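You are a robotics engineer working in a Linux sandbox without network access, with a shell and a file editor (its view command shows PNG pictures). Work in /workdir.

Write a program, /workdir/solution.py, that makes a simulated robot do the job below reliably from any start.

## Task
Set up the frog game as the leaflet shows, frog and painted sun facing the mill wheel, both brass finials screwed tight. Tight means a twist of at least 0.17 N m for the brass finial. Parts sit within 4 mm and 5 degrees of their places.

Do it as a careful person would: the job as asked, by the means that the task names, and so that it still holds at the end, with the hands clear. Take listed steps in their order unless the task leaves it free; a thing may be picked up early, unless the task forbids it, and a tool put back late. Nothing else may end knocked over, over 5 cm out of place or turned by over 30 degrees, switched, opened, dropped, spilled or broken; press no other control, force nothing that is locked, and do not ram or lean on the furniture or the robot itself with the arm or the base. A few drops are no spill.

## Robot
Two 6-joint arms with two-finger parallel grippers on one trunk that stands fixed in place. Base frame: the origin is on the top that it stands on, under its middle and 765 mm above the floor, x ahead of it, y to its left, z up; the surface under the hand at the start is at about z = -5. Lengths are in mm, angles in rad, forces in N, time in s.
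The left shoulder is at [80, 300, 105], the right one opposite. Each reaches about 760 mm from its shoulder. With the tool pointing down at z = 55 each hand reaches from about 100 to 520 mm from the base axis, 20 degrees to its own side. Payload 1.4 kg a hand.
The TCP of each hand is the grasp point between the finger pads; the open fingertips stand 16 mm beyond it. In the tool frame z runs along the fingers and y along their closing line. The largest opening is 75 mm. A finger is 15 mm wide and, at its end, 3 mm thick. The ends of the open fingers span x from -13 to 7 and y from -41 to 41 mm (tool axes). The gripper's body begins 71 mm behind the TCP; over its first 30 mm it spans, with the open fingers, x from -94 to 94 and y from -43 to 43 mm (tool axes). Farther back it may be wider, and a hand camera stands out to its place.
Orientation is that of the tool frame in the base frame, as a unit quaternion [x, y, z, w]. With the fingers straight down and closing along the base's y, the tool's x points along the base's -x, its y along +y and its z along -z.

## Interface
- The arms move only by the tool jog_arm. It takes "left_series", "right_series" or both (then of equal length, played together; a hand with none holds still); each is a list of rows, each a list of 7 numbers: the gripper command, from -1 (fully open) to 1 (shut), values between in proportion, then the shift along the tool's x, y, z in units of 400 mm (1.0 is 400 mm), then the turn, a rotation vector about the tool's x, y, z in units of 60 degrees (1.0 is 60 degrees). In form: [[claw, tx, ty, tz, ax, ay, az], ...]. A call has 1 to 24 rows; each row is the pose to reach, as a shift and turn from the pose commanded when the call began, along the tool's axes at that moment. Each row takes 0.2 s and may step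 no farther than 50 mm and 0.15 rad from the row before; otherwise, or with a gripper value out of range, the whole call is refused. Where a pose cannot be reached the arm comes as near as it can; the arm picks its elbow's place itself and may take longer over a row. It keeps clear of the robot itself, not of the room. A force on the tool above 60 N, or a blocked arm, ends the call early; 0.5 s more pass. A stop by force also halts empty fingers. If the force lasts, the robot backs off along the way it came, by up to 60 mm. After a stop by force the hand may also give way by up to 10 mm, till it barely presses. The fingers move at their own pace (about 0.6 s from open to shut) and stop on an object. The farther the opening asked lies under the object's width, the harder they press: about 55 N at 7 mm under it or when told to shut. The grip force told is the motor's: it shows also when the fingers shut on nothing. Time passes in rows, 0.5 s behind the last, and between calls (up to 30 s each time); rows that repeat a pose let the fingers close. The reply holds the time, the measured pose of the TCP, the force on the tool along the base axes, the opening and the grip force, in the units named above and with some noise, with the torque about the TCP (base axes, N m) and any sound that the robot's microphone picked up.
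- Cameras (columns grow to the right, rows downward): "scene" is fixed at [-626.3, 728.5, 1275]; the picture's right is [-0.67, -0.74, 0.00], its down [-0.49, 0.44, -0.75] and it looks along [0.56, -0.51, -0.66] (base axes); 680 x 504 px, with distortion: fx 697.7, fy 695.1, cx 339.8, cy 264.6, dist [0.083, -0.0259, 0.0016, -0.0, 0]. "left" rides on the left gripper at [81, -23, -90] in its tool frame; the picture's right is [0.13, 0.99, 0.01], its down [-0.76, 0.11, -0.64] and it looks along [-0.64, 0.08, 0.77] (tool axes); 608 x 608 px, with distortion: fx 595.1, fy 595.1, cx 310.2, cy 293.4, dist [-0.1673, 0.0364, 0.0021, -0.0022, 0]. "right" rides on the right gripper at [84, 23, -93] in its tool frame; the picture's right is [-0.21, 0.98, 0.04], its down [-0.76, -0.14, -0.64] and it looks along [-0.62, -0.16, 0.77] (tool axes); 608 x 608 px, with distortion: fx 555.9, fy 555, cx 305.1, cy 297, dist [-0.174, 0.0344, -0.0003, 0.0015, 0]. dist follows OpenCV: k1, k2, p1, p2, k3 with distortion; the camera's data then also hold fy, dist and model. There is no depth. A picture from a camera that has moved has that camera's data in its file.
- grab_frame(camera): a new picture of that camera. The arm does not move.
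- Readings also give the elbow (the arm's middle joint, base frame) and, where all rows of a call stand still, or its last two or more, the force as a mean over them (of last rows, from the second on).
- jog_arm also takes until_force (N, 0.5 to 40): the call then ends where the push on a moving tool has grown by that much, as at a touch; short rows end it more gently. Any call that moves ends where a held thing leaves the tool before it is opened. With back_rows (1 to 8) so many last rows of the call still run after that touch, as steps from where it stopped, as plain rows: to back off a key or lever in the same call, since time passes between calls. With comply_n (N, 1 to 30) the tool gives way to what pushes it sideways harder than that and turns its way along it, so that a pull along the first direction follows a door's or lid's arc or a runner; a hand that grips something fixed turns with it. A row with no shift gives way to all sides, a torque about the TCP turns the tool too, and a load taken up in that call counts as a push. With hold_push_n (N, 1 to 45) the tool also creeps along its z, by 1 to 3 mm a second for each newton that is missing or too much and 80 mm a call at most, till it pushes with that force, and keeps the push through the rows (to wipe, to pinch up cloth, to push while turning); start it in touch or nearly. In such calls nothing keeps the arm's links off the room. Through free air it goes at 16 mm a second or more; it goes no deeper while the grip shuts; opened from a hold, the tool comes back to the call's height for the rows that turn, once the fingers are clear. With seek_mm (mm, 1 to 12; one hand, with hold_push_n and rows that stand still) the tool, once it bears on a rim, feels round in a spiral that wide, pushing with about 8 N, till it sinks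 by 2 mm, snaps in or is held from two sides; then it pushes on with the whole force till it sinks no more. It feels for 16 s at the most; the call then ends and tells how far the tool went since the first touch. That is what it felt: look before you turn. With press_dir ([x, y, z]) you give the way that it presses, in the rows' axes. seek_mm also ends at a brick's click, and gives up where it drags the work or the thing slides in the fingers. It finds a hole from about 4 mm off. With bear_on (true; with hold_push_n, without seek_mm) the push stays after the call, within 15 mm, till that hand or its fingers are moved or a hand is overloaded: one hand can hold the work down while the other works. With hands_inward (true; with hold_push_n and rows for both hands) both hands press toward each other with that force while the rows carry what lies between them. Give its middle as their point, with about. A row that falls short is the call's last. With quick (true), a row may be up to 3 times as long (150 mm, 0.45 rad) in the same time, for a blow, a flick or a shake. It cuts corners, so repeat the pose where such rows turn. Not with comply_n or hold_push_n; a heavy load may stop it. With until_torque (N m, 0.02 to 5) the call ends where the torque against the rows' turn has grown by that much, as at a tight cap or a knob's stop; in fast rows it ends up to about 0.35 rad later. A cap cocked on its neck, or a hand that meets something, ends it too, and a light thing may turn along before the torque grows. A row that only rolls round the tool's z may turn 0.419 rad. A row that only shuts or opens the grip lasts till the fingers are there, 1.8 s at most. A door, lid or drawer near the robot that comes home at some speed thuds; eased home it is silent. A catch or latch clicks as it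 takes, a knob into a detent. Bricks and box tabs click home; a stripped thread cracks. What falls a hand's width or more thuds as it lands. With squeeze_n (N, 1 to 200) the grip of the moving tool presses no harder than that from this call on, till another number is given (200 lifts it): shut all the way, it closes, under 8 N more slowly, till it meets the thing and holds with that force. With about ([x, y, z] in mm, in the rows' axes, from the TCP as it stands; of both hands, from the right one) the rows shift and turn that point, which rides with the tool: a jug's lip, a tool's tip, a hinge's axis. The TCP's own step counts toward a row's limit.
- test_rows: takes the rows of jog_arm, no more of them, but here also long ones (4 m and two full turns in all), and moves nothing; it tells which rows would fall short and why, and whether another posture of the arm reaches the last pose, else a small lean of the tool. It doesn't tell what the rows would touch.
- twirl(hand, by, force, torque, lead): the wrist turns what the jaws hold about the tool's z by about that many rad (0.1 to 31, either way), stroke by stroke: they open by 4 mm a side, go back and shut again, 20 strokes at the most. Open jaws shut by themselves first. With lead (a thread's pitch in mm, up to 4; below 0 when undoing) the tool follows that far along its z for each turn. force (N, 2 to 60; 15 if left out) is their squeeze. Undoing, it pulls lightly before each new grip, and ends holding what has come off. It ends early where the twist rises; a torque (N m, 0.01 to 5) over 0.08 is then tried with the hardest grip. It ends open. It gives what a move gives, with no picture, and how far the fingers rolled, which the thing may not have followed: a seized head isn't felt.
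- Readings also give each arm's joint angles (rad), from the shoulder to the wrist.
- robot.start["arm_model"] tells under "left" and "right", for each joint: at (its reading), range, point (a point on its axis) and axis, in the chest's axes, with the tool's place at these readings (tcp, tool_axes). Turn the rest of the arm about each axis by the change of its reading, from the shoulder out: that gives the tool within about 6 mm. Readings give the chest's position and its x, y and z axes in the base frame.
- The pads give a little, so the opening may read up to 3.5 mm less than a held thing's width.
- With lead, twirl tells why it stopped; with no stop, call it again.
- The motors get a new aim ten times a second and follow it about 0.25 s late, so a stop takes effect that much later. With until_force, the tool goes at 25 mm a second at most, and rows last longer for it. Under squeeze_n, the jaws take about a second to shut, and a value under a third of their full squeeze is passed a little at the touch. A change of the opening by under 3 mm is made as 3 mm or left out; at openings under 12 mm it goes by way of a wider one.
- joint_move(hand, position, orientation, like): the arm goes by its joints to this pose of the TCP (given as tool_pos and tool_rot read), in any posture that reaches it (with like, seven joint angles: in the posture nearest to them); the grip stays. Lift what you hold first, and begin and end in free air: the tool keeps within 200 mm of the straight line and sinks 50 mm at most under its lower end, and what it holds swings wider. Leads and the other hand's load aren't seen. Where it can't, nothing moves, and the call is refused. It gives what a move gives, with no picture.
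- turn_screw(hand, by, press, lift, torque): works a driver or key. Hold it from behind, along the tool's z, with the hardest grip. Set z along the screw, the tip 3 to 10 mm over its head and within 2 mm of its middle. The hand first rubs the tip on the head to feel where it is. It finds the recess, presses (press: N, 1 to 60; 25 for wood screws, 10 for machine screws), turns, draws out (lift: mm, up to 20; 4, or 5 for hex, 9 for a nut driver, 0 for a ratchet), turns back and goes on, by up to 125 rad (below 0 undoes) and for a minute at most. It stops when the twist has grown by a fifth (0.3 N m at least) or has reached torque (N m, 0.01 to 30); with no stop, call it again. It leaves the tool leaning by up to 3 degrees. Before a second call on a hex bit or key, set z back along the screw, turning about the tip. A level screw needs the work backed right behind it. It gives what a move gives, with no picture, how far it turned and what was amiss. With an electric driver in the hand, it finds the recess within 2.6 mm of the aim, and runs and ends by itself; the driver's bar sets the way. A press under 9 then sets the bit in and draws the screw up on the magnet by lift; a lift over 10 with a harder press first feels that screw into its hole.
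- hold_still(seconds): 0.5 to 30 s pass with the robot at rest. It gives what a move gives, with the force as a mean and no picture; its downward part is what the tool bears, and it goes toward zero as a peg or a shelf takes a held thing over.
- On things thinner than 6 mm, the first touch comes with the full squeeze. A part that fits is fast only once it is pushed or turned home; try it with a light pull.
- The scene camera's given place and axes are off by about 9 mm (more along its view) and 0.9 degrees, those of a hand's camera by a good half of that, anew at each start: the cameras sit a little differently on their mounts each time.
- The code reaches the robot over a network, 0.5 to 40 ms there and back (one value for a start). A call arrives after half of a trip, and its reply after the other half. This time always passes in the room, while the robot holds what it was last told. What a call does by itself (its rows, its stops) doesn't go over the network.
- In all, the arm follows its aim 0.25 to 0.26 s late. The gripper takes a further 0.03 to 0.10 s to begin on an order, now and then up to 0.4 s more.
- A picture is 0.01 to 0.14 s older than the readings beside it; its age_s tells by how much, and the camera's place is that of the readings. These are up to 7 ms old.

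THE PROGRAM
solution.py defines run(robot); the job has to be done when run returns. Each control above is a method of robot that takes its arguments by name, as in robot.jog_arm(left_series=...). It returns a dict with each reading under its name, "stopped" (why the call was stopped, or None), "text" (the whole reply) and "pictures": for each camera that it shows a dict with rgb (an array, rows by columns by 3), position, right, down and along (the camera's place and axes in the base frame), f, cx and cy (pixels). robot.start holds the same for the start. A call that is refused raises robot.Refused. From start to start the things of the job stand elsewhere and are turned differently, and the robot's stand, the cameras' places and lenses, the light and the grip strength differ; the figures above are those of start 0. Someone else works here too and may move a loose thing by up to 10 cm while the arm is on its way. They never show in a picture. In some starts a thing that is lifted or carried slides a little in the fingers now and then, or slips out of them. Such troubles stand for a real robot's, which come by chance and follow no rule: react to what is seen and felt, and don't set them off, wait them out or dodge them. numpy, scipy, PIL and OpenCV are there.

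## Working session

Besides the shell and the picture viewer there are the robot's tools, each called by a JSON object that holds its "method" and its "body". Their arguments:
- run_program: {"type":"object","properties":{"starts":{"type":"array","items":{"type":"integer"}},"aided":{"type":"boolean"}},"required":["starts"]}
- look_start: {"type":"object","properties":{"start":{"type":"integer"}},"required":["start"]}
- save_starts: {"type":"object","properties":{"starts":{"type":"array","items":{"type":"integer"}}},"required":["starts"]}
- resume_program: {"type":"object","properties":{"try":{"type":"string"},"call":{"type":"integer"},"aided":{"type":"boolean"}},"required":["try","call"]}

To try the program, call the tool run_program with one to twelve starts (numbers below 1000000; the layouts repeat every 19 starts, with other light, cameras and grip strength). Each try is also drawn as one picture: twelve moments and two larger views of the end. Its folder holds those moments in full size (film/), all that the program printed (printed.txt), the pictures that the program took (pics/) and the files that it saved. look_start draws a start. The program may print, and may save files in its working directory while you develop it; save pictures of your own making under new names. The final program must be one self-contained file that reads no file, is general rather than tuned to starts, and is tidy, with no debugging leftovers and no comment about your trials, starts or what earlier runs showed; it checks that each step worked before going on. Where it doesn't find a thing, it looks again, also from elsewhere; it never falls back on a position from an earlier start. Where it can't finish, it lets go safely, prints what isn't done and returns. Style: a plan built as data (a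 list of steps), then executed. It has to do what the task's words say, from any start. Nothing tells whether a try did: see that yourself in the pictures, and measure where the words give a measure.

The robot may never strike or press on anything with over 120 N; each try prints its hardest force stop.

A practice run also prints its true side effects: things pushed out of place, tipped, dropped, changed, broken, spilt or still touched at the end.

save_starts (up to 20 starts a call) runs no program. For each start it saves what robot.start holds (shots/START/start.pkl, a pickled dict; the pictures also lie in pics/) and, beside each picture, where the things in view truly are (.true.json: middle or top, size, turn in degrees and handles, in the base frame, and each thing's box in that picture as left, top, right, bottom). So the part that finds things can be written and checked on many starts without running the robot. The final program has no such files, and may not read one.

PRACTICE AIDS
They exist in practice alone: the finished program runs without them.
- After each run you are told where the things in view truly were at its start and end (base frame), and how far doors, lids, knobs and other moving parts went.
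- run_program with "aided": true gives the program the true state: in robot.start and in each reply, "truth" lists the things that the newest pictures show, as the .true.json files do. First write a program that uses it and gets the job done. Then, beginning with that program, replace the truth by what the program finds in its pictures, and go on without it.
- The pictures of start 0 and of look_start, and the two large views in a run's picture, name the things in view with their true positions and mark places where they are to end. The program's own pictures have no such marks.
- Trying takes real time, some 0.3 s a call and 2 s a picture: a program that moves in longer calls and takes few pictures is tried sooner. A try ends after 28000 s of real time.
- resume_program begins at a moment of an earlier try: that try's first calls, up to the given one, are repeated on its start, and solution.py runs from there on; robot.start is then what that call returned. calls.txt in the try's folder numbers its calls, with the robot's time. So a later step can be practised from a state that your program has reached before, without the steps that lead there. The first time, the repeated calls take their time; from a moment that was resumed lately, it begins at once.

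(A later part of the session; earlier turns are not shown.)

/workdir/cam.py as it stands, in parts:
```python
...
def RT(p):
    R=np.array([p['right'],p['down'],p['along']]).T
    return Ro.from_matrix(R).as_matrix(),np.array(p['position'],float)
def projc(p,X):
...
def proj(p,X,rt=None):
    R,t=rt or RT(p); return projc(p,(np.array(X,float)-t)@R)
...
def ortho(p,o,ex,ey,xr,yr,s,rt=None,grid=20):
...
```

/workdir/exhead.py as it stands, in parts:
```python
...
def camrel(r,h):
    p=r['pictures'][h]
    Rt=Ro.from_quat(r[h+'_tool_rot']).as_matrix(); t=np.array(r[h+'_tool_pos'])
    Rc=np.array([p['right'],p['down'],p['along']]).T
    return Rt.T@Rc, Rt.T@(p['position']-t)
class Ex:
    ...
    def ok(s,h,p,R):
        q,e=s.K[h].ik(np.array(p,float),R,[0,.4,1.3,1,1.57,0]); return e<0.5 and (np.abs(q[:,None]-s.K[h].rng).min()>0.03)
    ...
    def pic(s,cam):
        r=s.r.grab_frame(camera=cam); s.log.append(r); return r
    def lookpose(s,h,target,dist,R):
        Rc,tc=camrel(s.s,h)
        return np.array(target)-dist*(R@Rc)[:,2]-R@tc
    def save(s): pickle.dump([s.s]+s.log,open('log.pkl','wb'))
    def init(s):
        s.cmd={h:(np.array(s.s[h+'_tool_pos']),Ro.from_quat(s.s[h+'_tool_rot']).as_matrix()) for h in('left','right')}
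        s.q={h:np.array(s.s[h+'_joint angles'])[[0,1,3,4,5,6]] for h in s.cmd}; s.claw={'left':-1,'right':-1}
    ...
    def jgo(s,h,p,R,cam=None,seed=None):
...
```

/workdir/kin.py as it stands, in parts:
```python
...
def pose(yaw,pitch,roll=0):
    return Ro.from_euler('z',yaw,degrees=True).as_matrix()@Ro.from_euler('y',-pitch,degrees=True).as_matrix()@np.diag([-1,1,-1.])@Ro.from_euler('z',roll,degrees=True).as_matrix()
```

View /workdir/v/a.png

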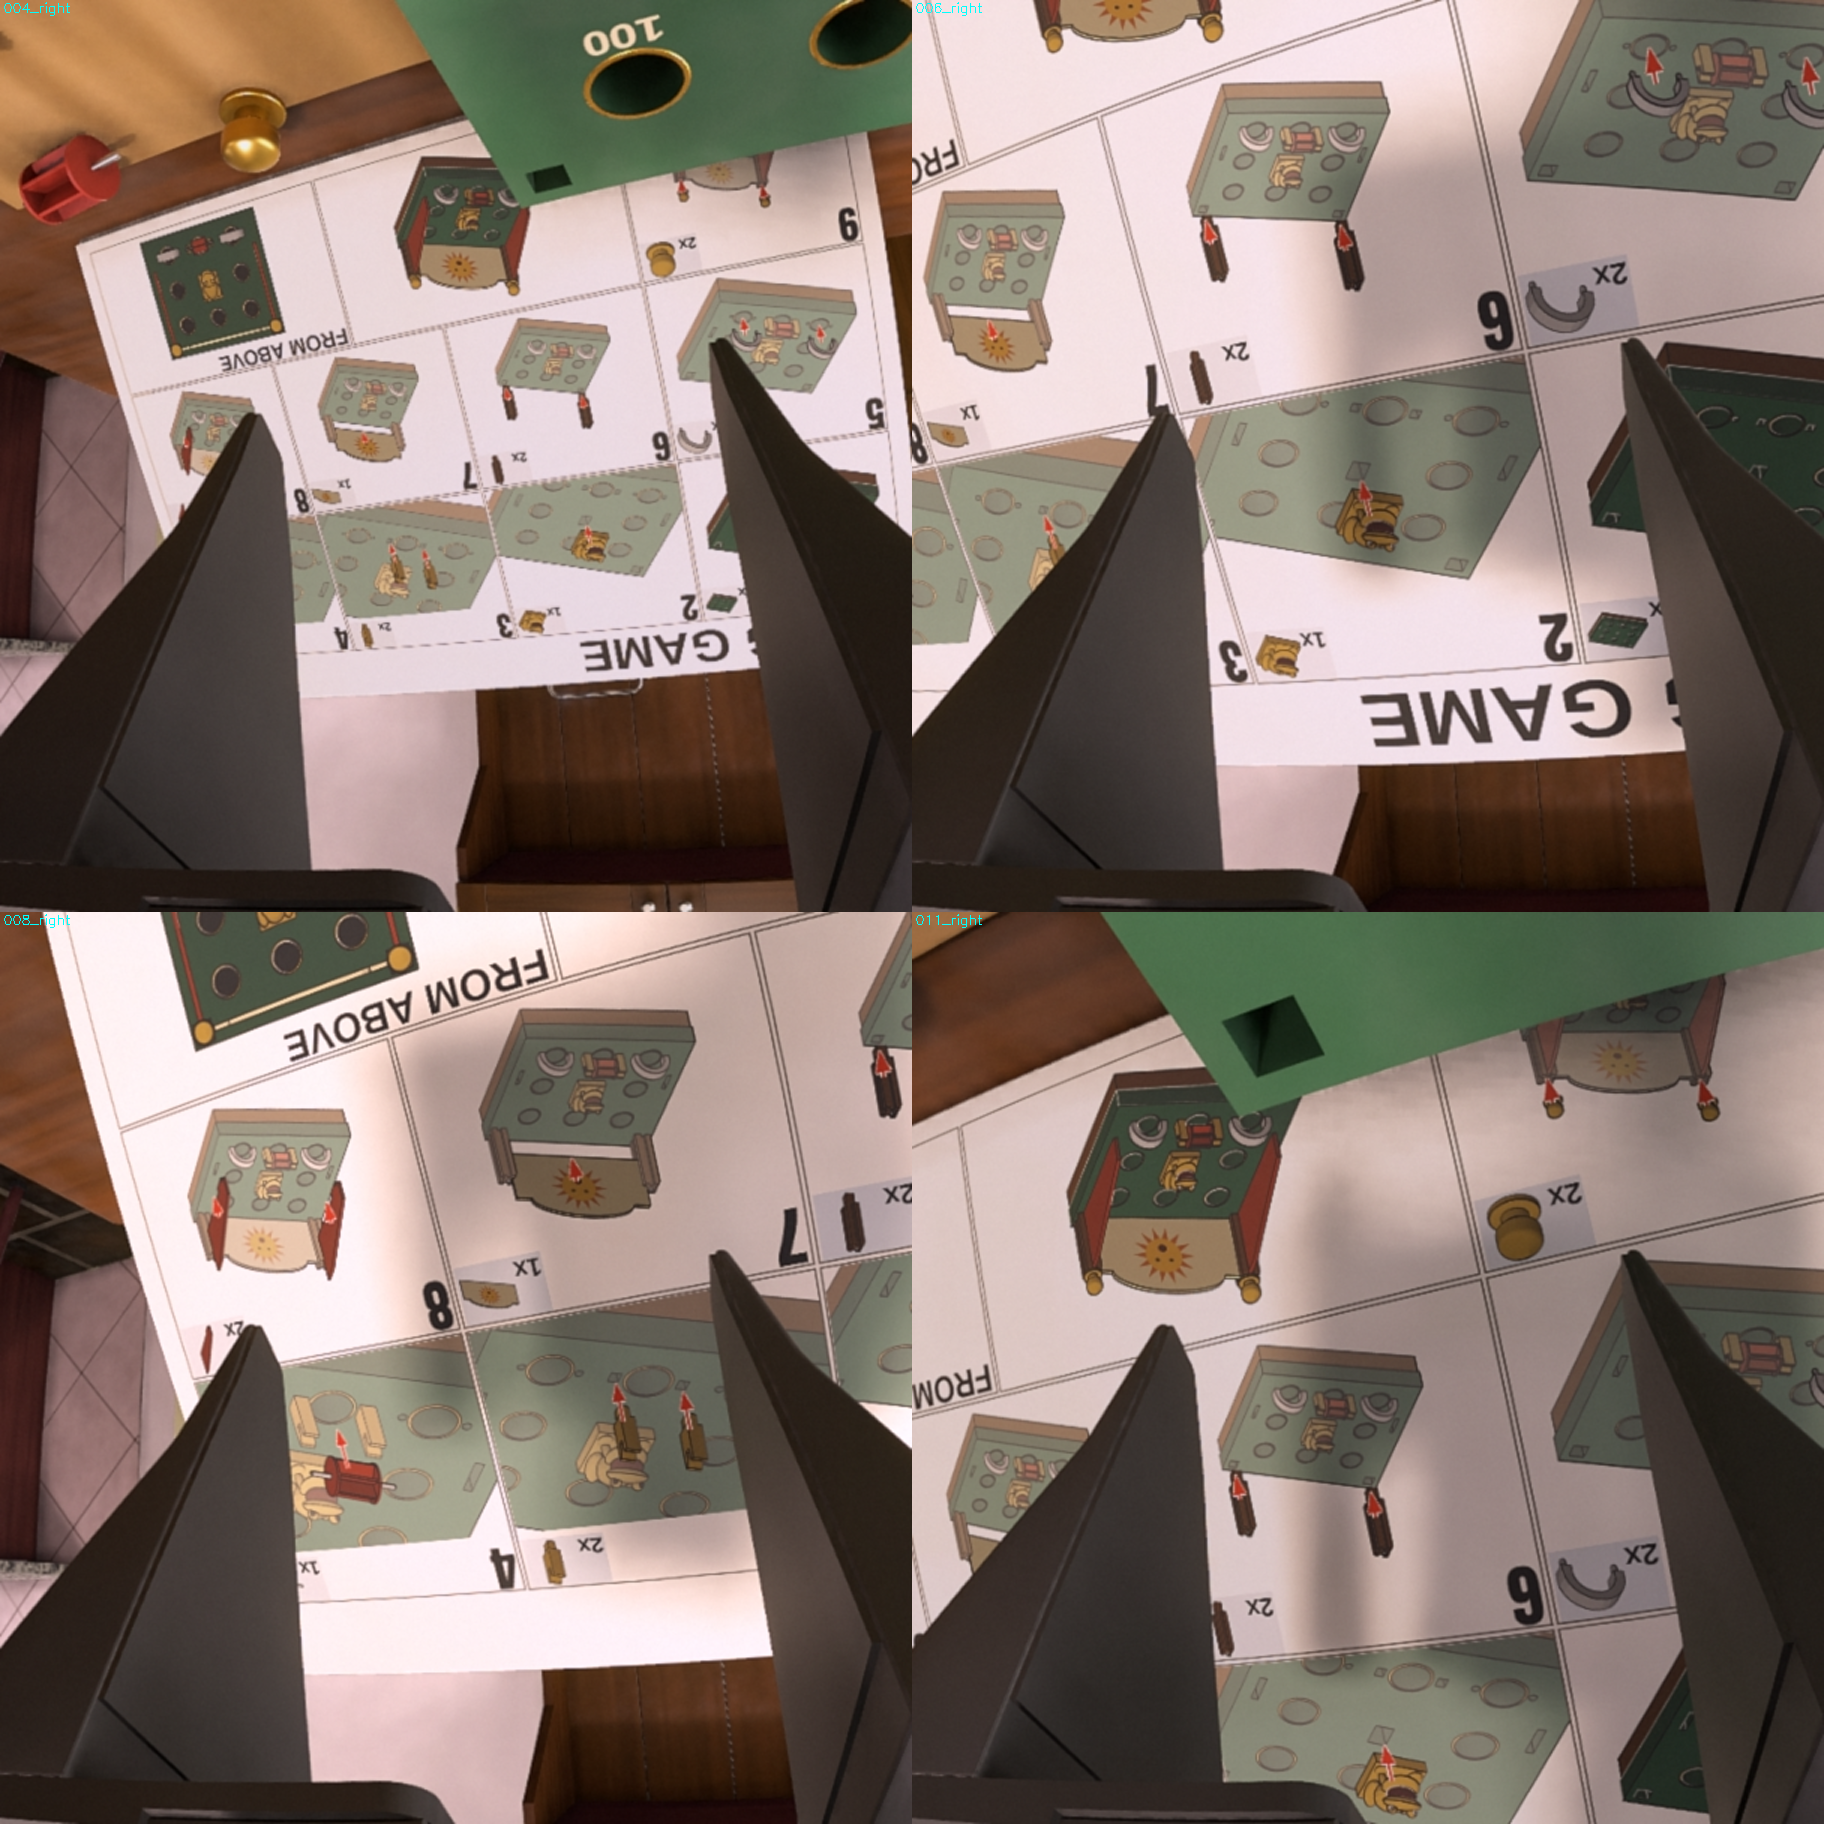

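```bash
cd /workdir; rm v/*.png; python3 - <<'E'
from cam import *
L=pickle.load(open('runs/007_start17/log.pkl','rb'))
s=L[0];L=L[1:]
print({k:(v if k not in('pictures','truth') else '') for k,v in L[0].items()})
p=s['pictures']['left'];Rt=Ro.from_quat(s['left_tool_rot']).as_matrix();Rc,tc=RT(p);Rc,tc=Rt.T@Rc,Rt.T@(tc-s['left_tool_pos'])
ims=[]
for i,r in enumerate(L):
    if 'scene' not in r['pictures']: continue
    a,b=RT(L[i//3*3+2]['pictures']['left']); R=a@Rc.T; t=b-R@tc
    p=r['pictures']['scene']
    ex=R[:,1] if i<3 else R[:,0]
    im=ortho(p,t,ex,R[:,2],(-150,150),(-270,40),1.8)
    ims.append((255*(im/255.)**.6).astype(np.uint8))
cv2.imwrite('v/a.png',np.vstack([np.hstack(ims[0::2]),np.hstack(ims[1::2])]))
E
```

```text
{'stopped': None, 'text': 'taken', 'taken': '', 'truth': '', 'pictures': ''}
```

View /workdir/v/a.png

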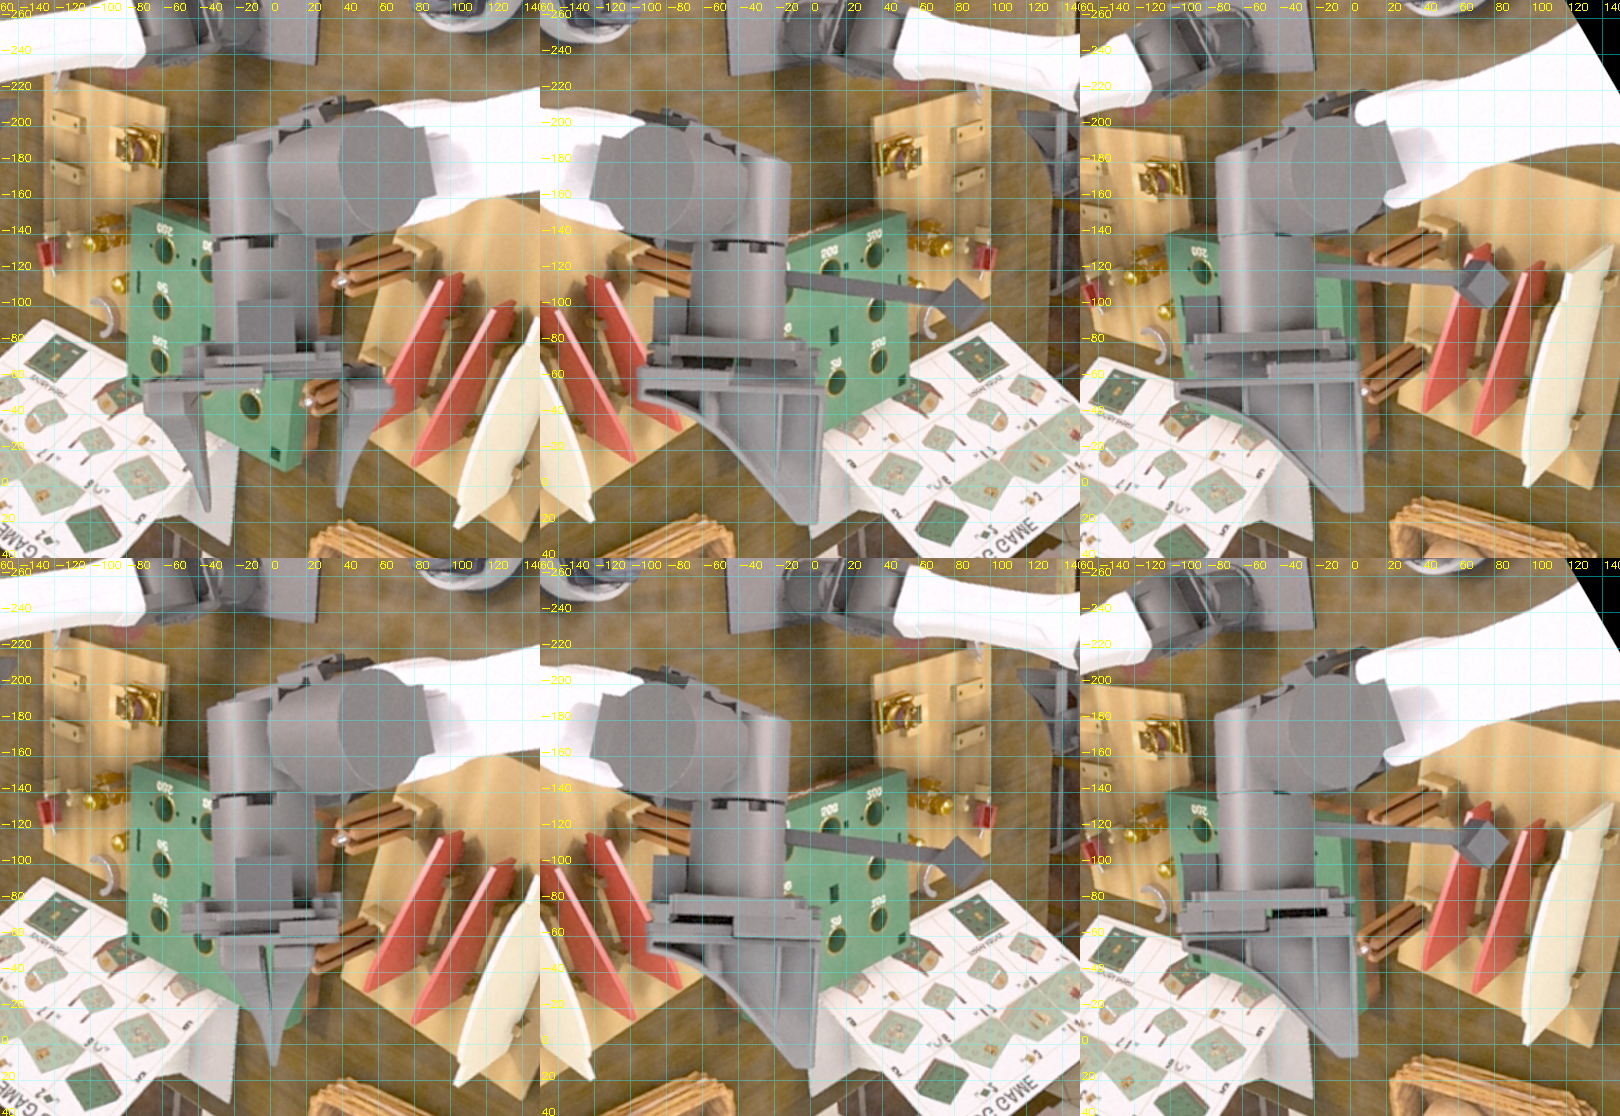

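```bash
cd /workdir; cat kin.py exhead.py > solution.py; cat >> solution.py <<'E'
def run(robot):
    X=Ex(robot); X.init()
    c=X.T['frog game cabinet'][0]; C=np.array(c['centre']); C[2]=c['foot_top_z'][1]
    rng=np.random.default_rng(1)
    for h,n in (('right',40),('left',16)):
        home=([250,-300,260],pose(0,30)) if h=='right' else ([260,200,300],pose(-30,40))
        if h=='right': X.jgo(h,[220,-480,220],pose(-40,25))
        else: X.jgo(h,[330,280,230],pose(-10,30))
        X.jgo(h,*home)
        k=0
        Rc,tc=camrel(robot.start,h)
        for it in range(20000):
            if h=='right':
                R=pose(rng.uniform(-40,40),rng.uniform(-10,55),rng.uniform(-110,110)); d=rng.uniform(190,360)
            else:
                R=pose(rng.uniform(-90,-20),rng.uniform(20,70),rng.uniform(-90,90)); d=rng.uniform(250,480)
            if (R@Rc)[2,2]>-0.45: continue
            p=X.lookpose(h,C+np.r_[rng.uniform(-40,40,2),0],d,R)
            pts=p+np.array([[0,0,16],[84,23,-93],[-94,0,-50],[0,41,16],[0,-41,16]])@R.T
            if pts[:,2].min()<110 or pts[:,0].max()>560 or (pts[:,1].max()>C[1]+130 and pts[:,2].min()<190): continue
            if not X.ok(h,p,R): continue
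            r=X.jgo(h,p,R); g=X.pic(h); g['before']=r; g['cmd']=(p,R)
            k+=1
            if k==n: break
        X.jgo(h,*home)
        if h=='right': X.jgo(h,[220,-480,220],pose(-40,25))
    X.save()
E
```

```text
(no output)
```

{"method": "run_program", "body": {"starts": [0,7,15], "aided": true}}

```text
start 0: the program ran to its end; ended at 132 s after 119 calls; force stops 0; side effects: none; picture: runs/008_start0/film.png
truly, at the start (base frame, mm): frog game cabinet middle [431.0, -191.0, 26.0], turned -88.0 degrees; grooved post middle [227.0, -6.0, 73.0], turned 91.0 degrees; side fence middle [289.0, 118.0, 59.0], turned -86.0 degrees; mill fork middle [364.0, -384.0, 30.0], turned -88.0 degrees; arched bridge middle [198.0, -594.0, 10.0], turned -136.0 degrees; grooved post middle [367.0, 3.0, 73.0], turned 94.0 degrees; side fence middle [293.0, 58.0, 59.0], turned -86.0 degrees; mill fork middle [358.0, -420.0, 29.0], turned 8.0 degrees; arched bridge middle [337.0, -570.0, 12.0], turned 53.0 degrees; sun panel middle [295.0, 172.0, 70.0], turned -171.0 degrees; mill wheel middle [502.0, -530.0, 20.0], turned -81.0 degrees; brass frog middle [258.0, -418.0, 38.0], turned 92.0 degrees; brass finial middle [513.0, -435.0, 20.0], turned 106.0 degrees; brass finial middle [231.0, -364.0, 20.0], turned 125.0 degrees; unsealed sauce bottle middle [527.0, 358.0, 102.0], turned 55.0 degrees; frog board middle [357.0, -474.0, 11.0], turned -88.0 degrees
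truly, at the end (base frame, mm): frog game cabinet middle [431.0, -191.0, 26.0], turned -88.0 degrees; grooved post middle [227.0, -6.0, 73.0], turned 91.0 degrees; mill fork middle [364.0, -384.0, 30.0], turned -88.0 degrees; arched bridge middle [198.0, -594.0, 10.0], turned -136.0 degrees; grooved post middle [367.0, 3.0, 73.0], turned 94.0 degrees; side fence middle [293.0, 58.0, 59.0], turned -86.0 degrees; mill fork middle [358.0, -420.0, 29.0], turned 8.0 degrees; arched bridge middle [337.0, -570.0, 12.0], turned 53.0 degrees; sun panel middle [295.0, 172.0, 70.0], turned -171.0 degrees; mill wheel middle [502.0, -530.0, 20.0], turned -81.0 degrees; brass frog middle [258.0, -418.0, 38.0], turned 92.0 degrees; brass finial middle [513.0, -435.0, 20.0], turned 106.0 degrees; brass finial middle [231.0, -364.0, 20.0], turned 125.0 degrees; frog board middle [357.0, -474.0, 11.0], turned -88.0 degrees; capper bell middle [347.0, 496.0, 260.0], slid to -0.0 (shut 0.0, open 20.0); fence board middle [291.0, 88.0, 14.0], turned -86.0 degrees
truly, parts that move: capper bell slides from 0 (shut) to 20 (open) mm: -0 at the start, -0 to -0 on the way, -0 at the end

start 7: the program ran to its end; ended at 132 s after 121 calls; force stops 0; side effects: none; picture: runs/008_start7/film.png
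truly, at the start (base frame, mm): frog game cabinet middle [451.0, -186.0, 27.0], turned -86.0 degrees; grooved post middle [274.0, 9.0, 75.0], turned 96.0 degrees; side fence middle [330.0, 136.0, 61.0], turned -84.0 degrees; mill fork middle [391.0, -381.0, 31.0], turned -94.0 degrees; arched bridge middle [253.0, -611.0, 13.0], turned -159.0 degrees; grooved post middle [414.0, 25.0, 75.0], turned 4.0 degrees; side fence middle [337.0, 77.0, 61.0], turned -84.0 degrees; mill fork middle [396.0, -441.0, 31.0], turned -95.0 degrees; arched bridge middle [405.0, -496.0, 13.0], turned -85.0 degrees; sun panel middle [324.0, 196.0, 74.0], turned -174.0 degrees; mill wheel middle [505.0, -570.0, 21.0], turned 165.0 degrees; brass frog middle [343.0, -593.0, 39.0], turned -127.0 degrees; brass finial middle [541.0, -477.0, 21.0], turned 175.0 degrees; brass finial middle [532.0, -417.0, 21.0], turned -178.0 degrees; unsealed sauce bottle middle [581.0, 368.0, 104.0], turned -12.0 degrees; fence board middle [334.0, 106.0, 16.0], turned -84.0 degrees
truly, at the end (base frame, mm): frog game cabinet middle [451.0, -186.0, 27.0], turned -86.0 degrees; grooved post middle [274.0, 9.0, 75.0], turned 96.0 degrees; side fence middle [330.0, 136.0, 61.0], turned -84.0 degrees; mill fork middle [391.0, -381.0, 31.0], turned -94.0 degrees; arched bridge middle [253.0, -611.0, 13.0], turned -159.0 degrees; grooved post middle [414.0, 25.0, 75.0], turned 4.0 degrees; side fence middle [337.0, 77.0, 61.0], turned -84.0 degrees; mill fork middle [396.0, -441.0, 31.0], turned -95.0 degrees; arched bridge middle [405.0, -496.0, 13.0], turned -85.0 degrees; sun panel middle [324.0, 196.0, 74.0], turned -174.0 degrees; mill wheel middle [505.0, -570.0, 21.0], turned 165.0 degrees; brass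 frog middle [343.0, -593.0, 39.0], turned -127.0 degrees; brass finial middle [541.0, -477.0, 21.0], turned 175.0 degrees; brass finial middle [532.0, -417.0, 21.0], turned -178.0 degrees; frog board middle [388.0, -472.0, 13.0], turned -86.0 degrees; fence board middle [334.0, 106.0, 16.0], turned -84.0 degrees

start 15: the program ran to its end; ended at 142 s after 124 calls; force stops 0; side effects: none; picture: runs/008_start15/film.png
truly, at the start (base frame, mm): frog game cabinet middle [449.0, -294.0, 23.0], turned -86.0 degrees; grooved post middle [257.0, -77.0, 70.0], turned 94.0 degrees; side fence middle [318.0, 47.0, 56.0], turned -86.0 degrees; mill fork middle [386.0, -488.0, 27.0], turned -86.0 degrees; arched bridge middle [248.0, -648.0, 25.0], turned -73.0 degrees; grooved post middle [396.0, -68.0, 70.0], turned 94.0 degrees; side fence middle [322.0, -12.0, 56.0], turned -86.0 degrees; mill fork middle [390.0, -548.0, 27.0], turned -86.0 degrees; arched bridge middle [530.0, -506.0, 9.0], turned -105.0 degrees; sun panel middle [315.0, 107.0, 69.0], turned -176.0 degrees; mill wheel middle [470.0, -636.0, 16.0], turned 103.0 degrees; brass frog middle [321.0, -516.0, 34.0], turned 107.0 degrees; brass finial middle [268.0, -433.0, 8.0], turned 63.0 degrees; brass finial middle [444.0, -465.0, 17.0], turned 36.0 degrees; unsealed sauce bottle middle [522.0, 270.0, 99.0], turned -40.0 degrees; crown capper middle [351.0, 407.0, 177.0], turned 4.0 degrees
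truly, at the end (base frame, mm): frog game cabinet middle [449.0, -294.0, 23.0], turned -86.0 degrees; grooved post middle [257.0, -77.0, 70.0], turned 94.0 degrees; side fence middle [318.0, 47.0, 56.0], turned -86.0 degrees; mill fork middle [386.0, -488.0, 27.0], turned -86.0 degrees; arched bridge middle [248.0, -648.0, 25.0], turned -73.0 degrees; grooved post middle [396.0, -68.0, 70.0], turned 94.0 degrees; side fence middle [322.0, -12.0, 56.0], turned -86.0 degrees; mill fork middle [390.0, -548.0, 27.0], turned -86.0 degrees; arched bridge middle [530.0, -506.0, 9.0], turned -105.0 degrees; sun panel middle [315.0, 107.0, 69.0], turned -176.0 degrees; mill wheel middle [470.0, -636.0, 16.0], turned 103.0 degrees; brass frog middle [321.0, -516.0, 34.0], turned 107.0 degrees; brass finial middle [268.0, -433.0, 8.0], turned 63.0 degrees; brass finial middle [444.0, -465.0, 17.0], turned 36.0 degrees; frog board middle [381.0, -578.0, 8.0], turned -86.0 degrees; fence board middle [321.0, 18.0, 11.0], turned -86.0 degrees
truly, parts that move: capper bell slides from 0 (shut) to 20 (open) mm: -0 at the start, -0 to -0 on the way, -0 at the end
   ! left hand out of reach, approached as far as the arm can: row 4 (row 4: the arm would meet the other arm; short by 6.0 mm and 0.017 rad)
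   ! left hand out of reach, approached as far as the arm can: row 1 (row 1: the arm would meet the other arm; short by 36.0 mm and 0.052 rad)
   ! left hand out of reach, approached as far as the arm can: row 5 (row 5: joint 4 at its end (1 is at the shoulder); short by 28.0 mm and 0.122 rad)
   ! left hand out of reach, approached as far as the arm can: row 1 (row 1: joint 4 at its end (1 is at the shoulder); short by 19.0 mm and 0.07 rad)
   ! left hand out of reach, approached as far as the arm can: row 1 (row 1: joint 4 at its end (1 is at the shoulder); short by 8.0 mm and 0.07 rad)
   ! left hand out of reach, approached as far as the arm can: row 7 (row 7: joint 4 at its end (1 is at the shoulder); short by 14.0 mm and 0.122 rad)
   ! left hand out of reach, approached as far as the arm can: row 3 (row 3: joint 4 at its end (1 is at the shoulder); short by 13.0 mm and 0.105 rad)
   ! left hand out of reach, approached as far as the arm can: row 1 (row 1: joint 4 at its end (1 is at the shoulder); short by 8.0 mm and 0.052 rad)
   ! left hand out of reach, approached as far as the arm can: row 1 (row 1: joint 4 at its end (1 is at the shoulder); short by 22.0 mm and 0.122 rad)
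   ! left hand out of reach, approached as far as the arm can: row 2 (row 2: joint 4 at its end (1 is at the shoulder); short by 6.0 mm and 0.0 rad)
```

```bash
cd /workdir; rm -f v/*; python3 - <<'E'
from cam import *
L=pickle.load(open('runs/008_start0/log.pkl','rb'))[1:]
a=np.radians(2);ex=np.array([np.cos(a),np.sin(a),0]);ey=np.array([-np.sin(a),np.cos(a),0])
sc=[]
for i,r in enumerate(L):
    p=list(r['pictures'].values())[0]
    sc.append((p['position'][2]*-p['along'][2],i))
ims=[]
for _,i in sorted(sc)[::-1][:6]:
    p=list(L[i]['pictures'].values())[0]
    im=ortho(p,[431,-191,57],ex,-ey,(-150,150),(-160,160),1.8); cv2.putText(im,str(i),(200,40),0,1,(0,0,255),2); ims.append(im)
cv2.imwrite('v/a.png',np.vstack([np.hstack(ims[0::2]),np.hstack(ims[1::2])]))
E
```

```text
(no output)
```

View /workdir/v/a.png

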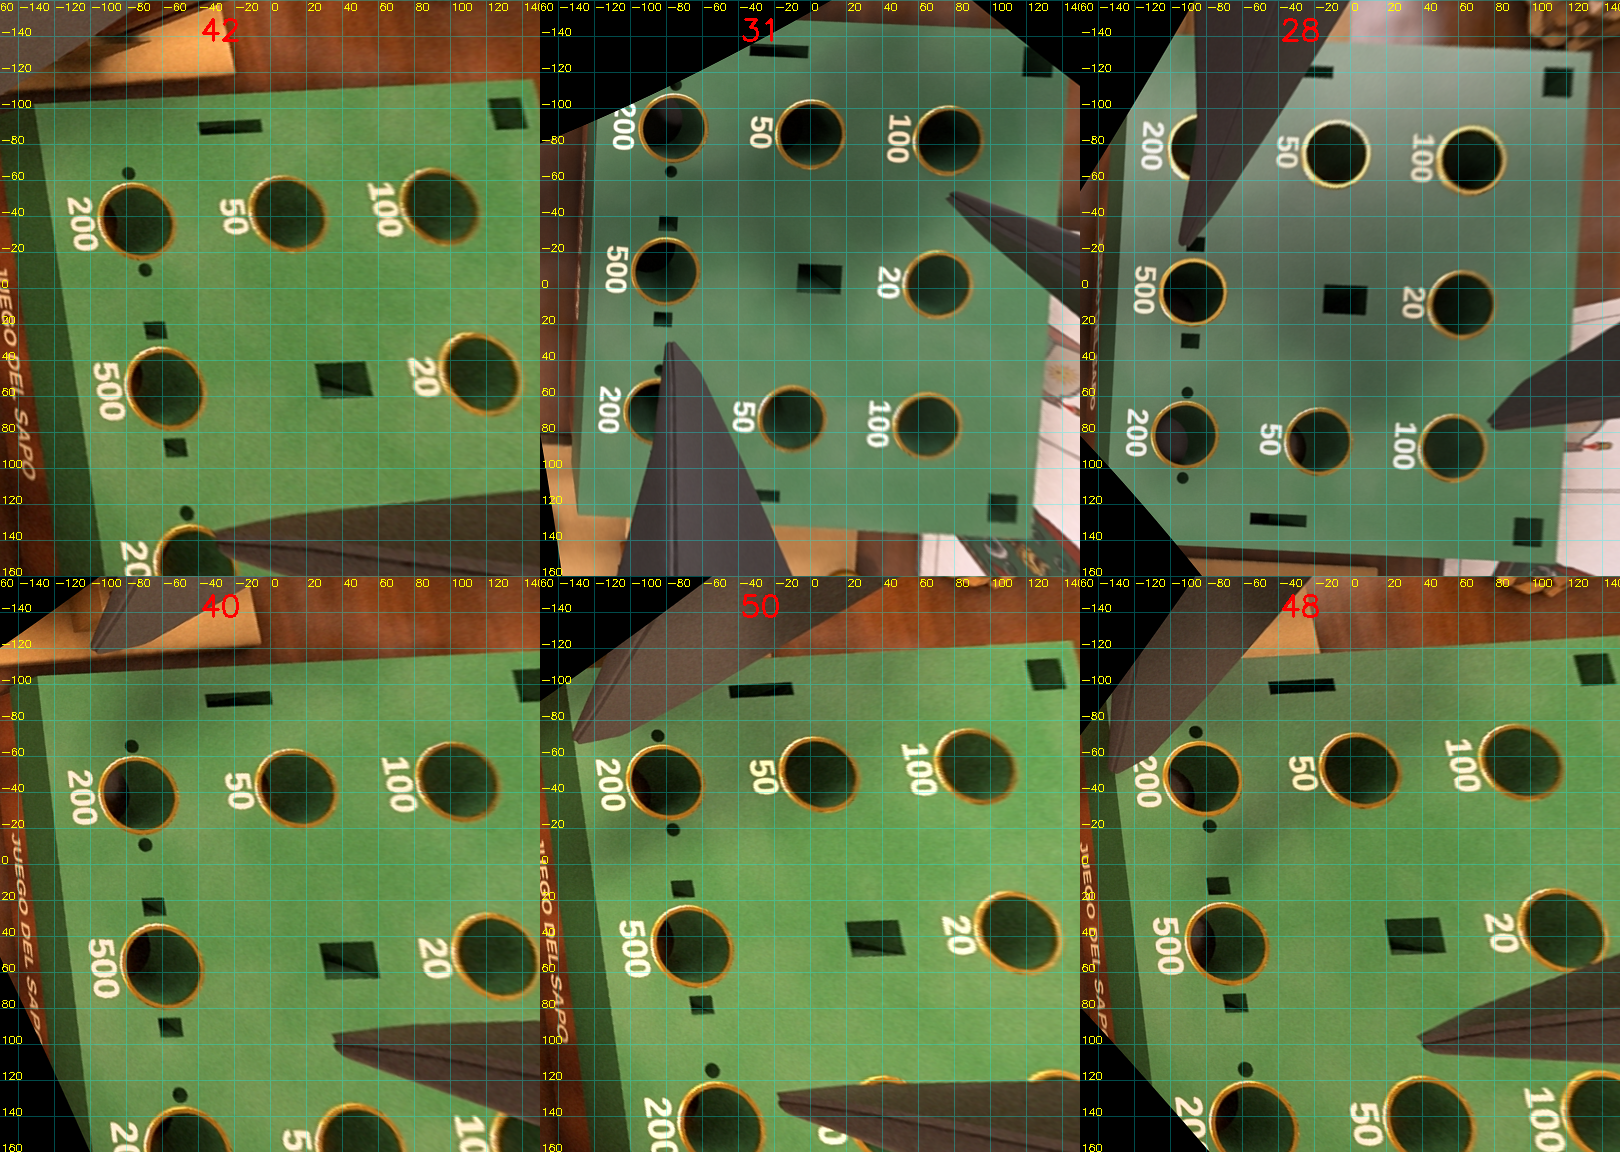

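```bash
cd /workdir; rm -f v/*; python3 - <<'E'
from cam import *
ims=[]
for s in list(range(19))+[19,20,22,38]:
    d=pickle.load(open(f'shots/{s}/start.pkl','rb')); o=''
    for h in('left','right'):
        p=d['pictures'][h];Rt=Ro.from_quat(d[h+'_tool_rot']).as_matrix();Rc,tc=RT(p);Rc,tc=Rt.T@Rc,Rt.T@(tc-d[h+'_tool_pos'])
        o+=f" {tc.round(0)} {Rc[:,2]} {Rc[:,0]} f{p['f']:.0f} k{p['dist'][0]:.2f}|"
        if s in(2,5,9,13):
            im=(255*(p['rgb'][...,::-1]/255.)**.6).astype(np.uint8).copy()
            for y in(-37.5,37.5):
                u=proj(p,[[7,y,16],[-13,y,16],[7,y,-50],[0,y,0]],(Rc,tc))
                for a in u: cv2.circle(im,tuple(int(b) for b in a),3,(0,255,0),-1)
            ims.append(cv2.resize(im,None,fx=.75,fy=.75))
    if s<10: print(s,o)
cv2.imwrite('v/a.png',np.vstack([np.hstack(ims[0::2]),np.hstack(ims[1::2])]))
E
```

```text
0  [ 80. -23. -92.] [-0.64  0.08  0.77] [0.14 0.99 0.01] f595 k-0.17| [ 84.  23. -93.] [-0.62 -0.16  0.77] [-0.21  0.98  0.04] f556 k-0.17|
1  [ 73. -17. -90.] [-0.68  0.1   0.72] [ 0.11  0.99 -0.04] f566 k-0.12| [ 84.  18. -92.] [-0.59 -0.14  0.8 ] [-0.28  0.96 -0.03] f582 k-0.12|
2  [ 82. -17. -96.] [-0.64  0.17  0.75] [ 0.21  0.98 -0.05] f573 k-0.13| [ 81.  10. -89.] [-0.65 -0.2   0.73] [-0.19  0.98  0.1 ] f498 k-0.16|
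3  [ 81. -12. -92.] [-0.68  0.12  0.72] [0.25 0.97 0.07] f574 k-0.18| [ 79.  12. -90.] [-0.7  -0.12  0.7 ] [-0.18  0.98 -0.  ] f571 k-0.13|
4  [ 78. -19. -96.] [-0.6   0.19  0.77] [ 0.16  0.98 -0.11] f542 k-0.16| [ 83.  17. -93.] [-0.68 -0.12  0.73] [-0.17  0.99  0.  ] f537 k-0.19|
5  [ 77. -13. -92.] [-0.62  0.18  0.76] [ 0.22  0.97 -0.05] f558 k-0.18| [ 82.  15. -90.] [-0.61 -0.17  0.77] [-0.19  0.98  0.07] f507 k-0.14|
6  [ 82. -14. -94.] [-0.69  0.08  0.72] [0.14 0.99 0.03] f595 k-0.15| [ 77.  11. -93.] [-0.69 -0.17  0.71] [-0.25  0.97 -0.01] f553 k-0.16|
7  [ 78. -13. -95.] [-0.58  0.14  0.8 ] [0.24 0.97 0.  ] f609 k-0.18| [ 81.  18. -92.] [-0.69 -0.2   0.7 ] [-0.26  0.97  0.02] f558 k-0.12|
8  [ 78. -16. -92.] [-0.65  0.14  0.74] [0.21 0.98 0.  ] f497 k-0.12| [ 76.  21. -90.] [-0.6  -0.17  0.78] [-0.15  0.98  0.09] f567 k-0.19|
9  [ 80. -19. -92.] [-0.66  0.12  0.75] [0.26 0.96 0.08] f574 k-0.12| [ 82.  18. -90.] [-0.61 -0.16  0.77] [-0.27  0.96 -0.03] f582 k-0.15|
```

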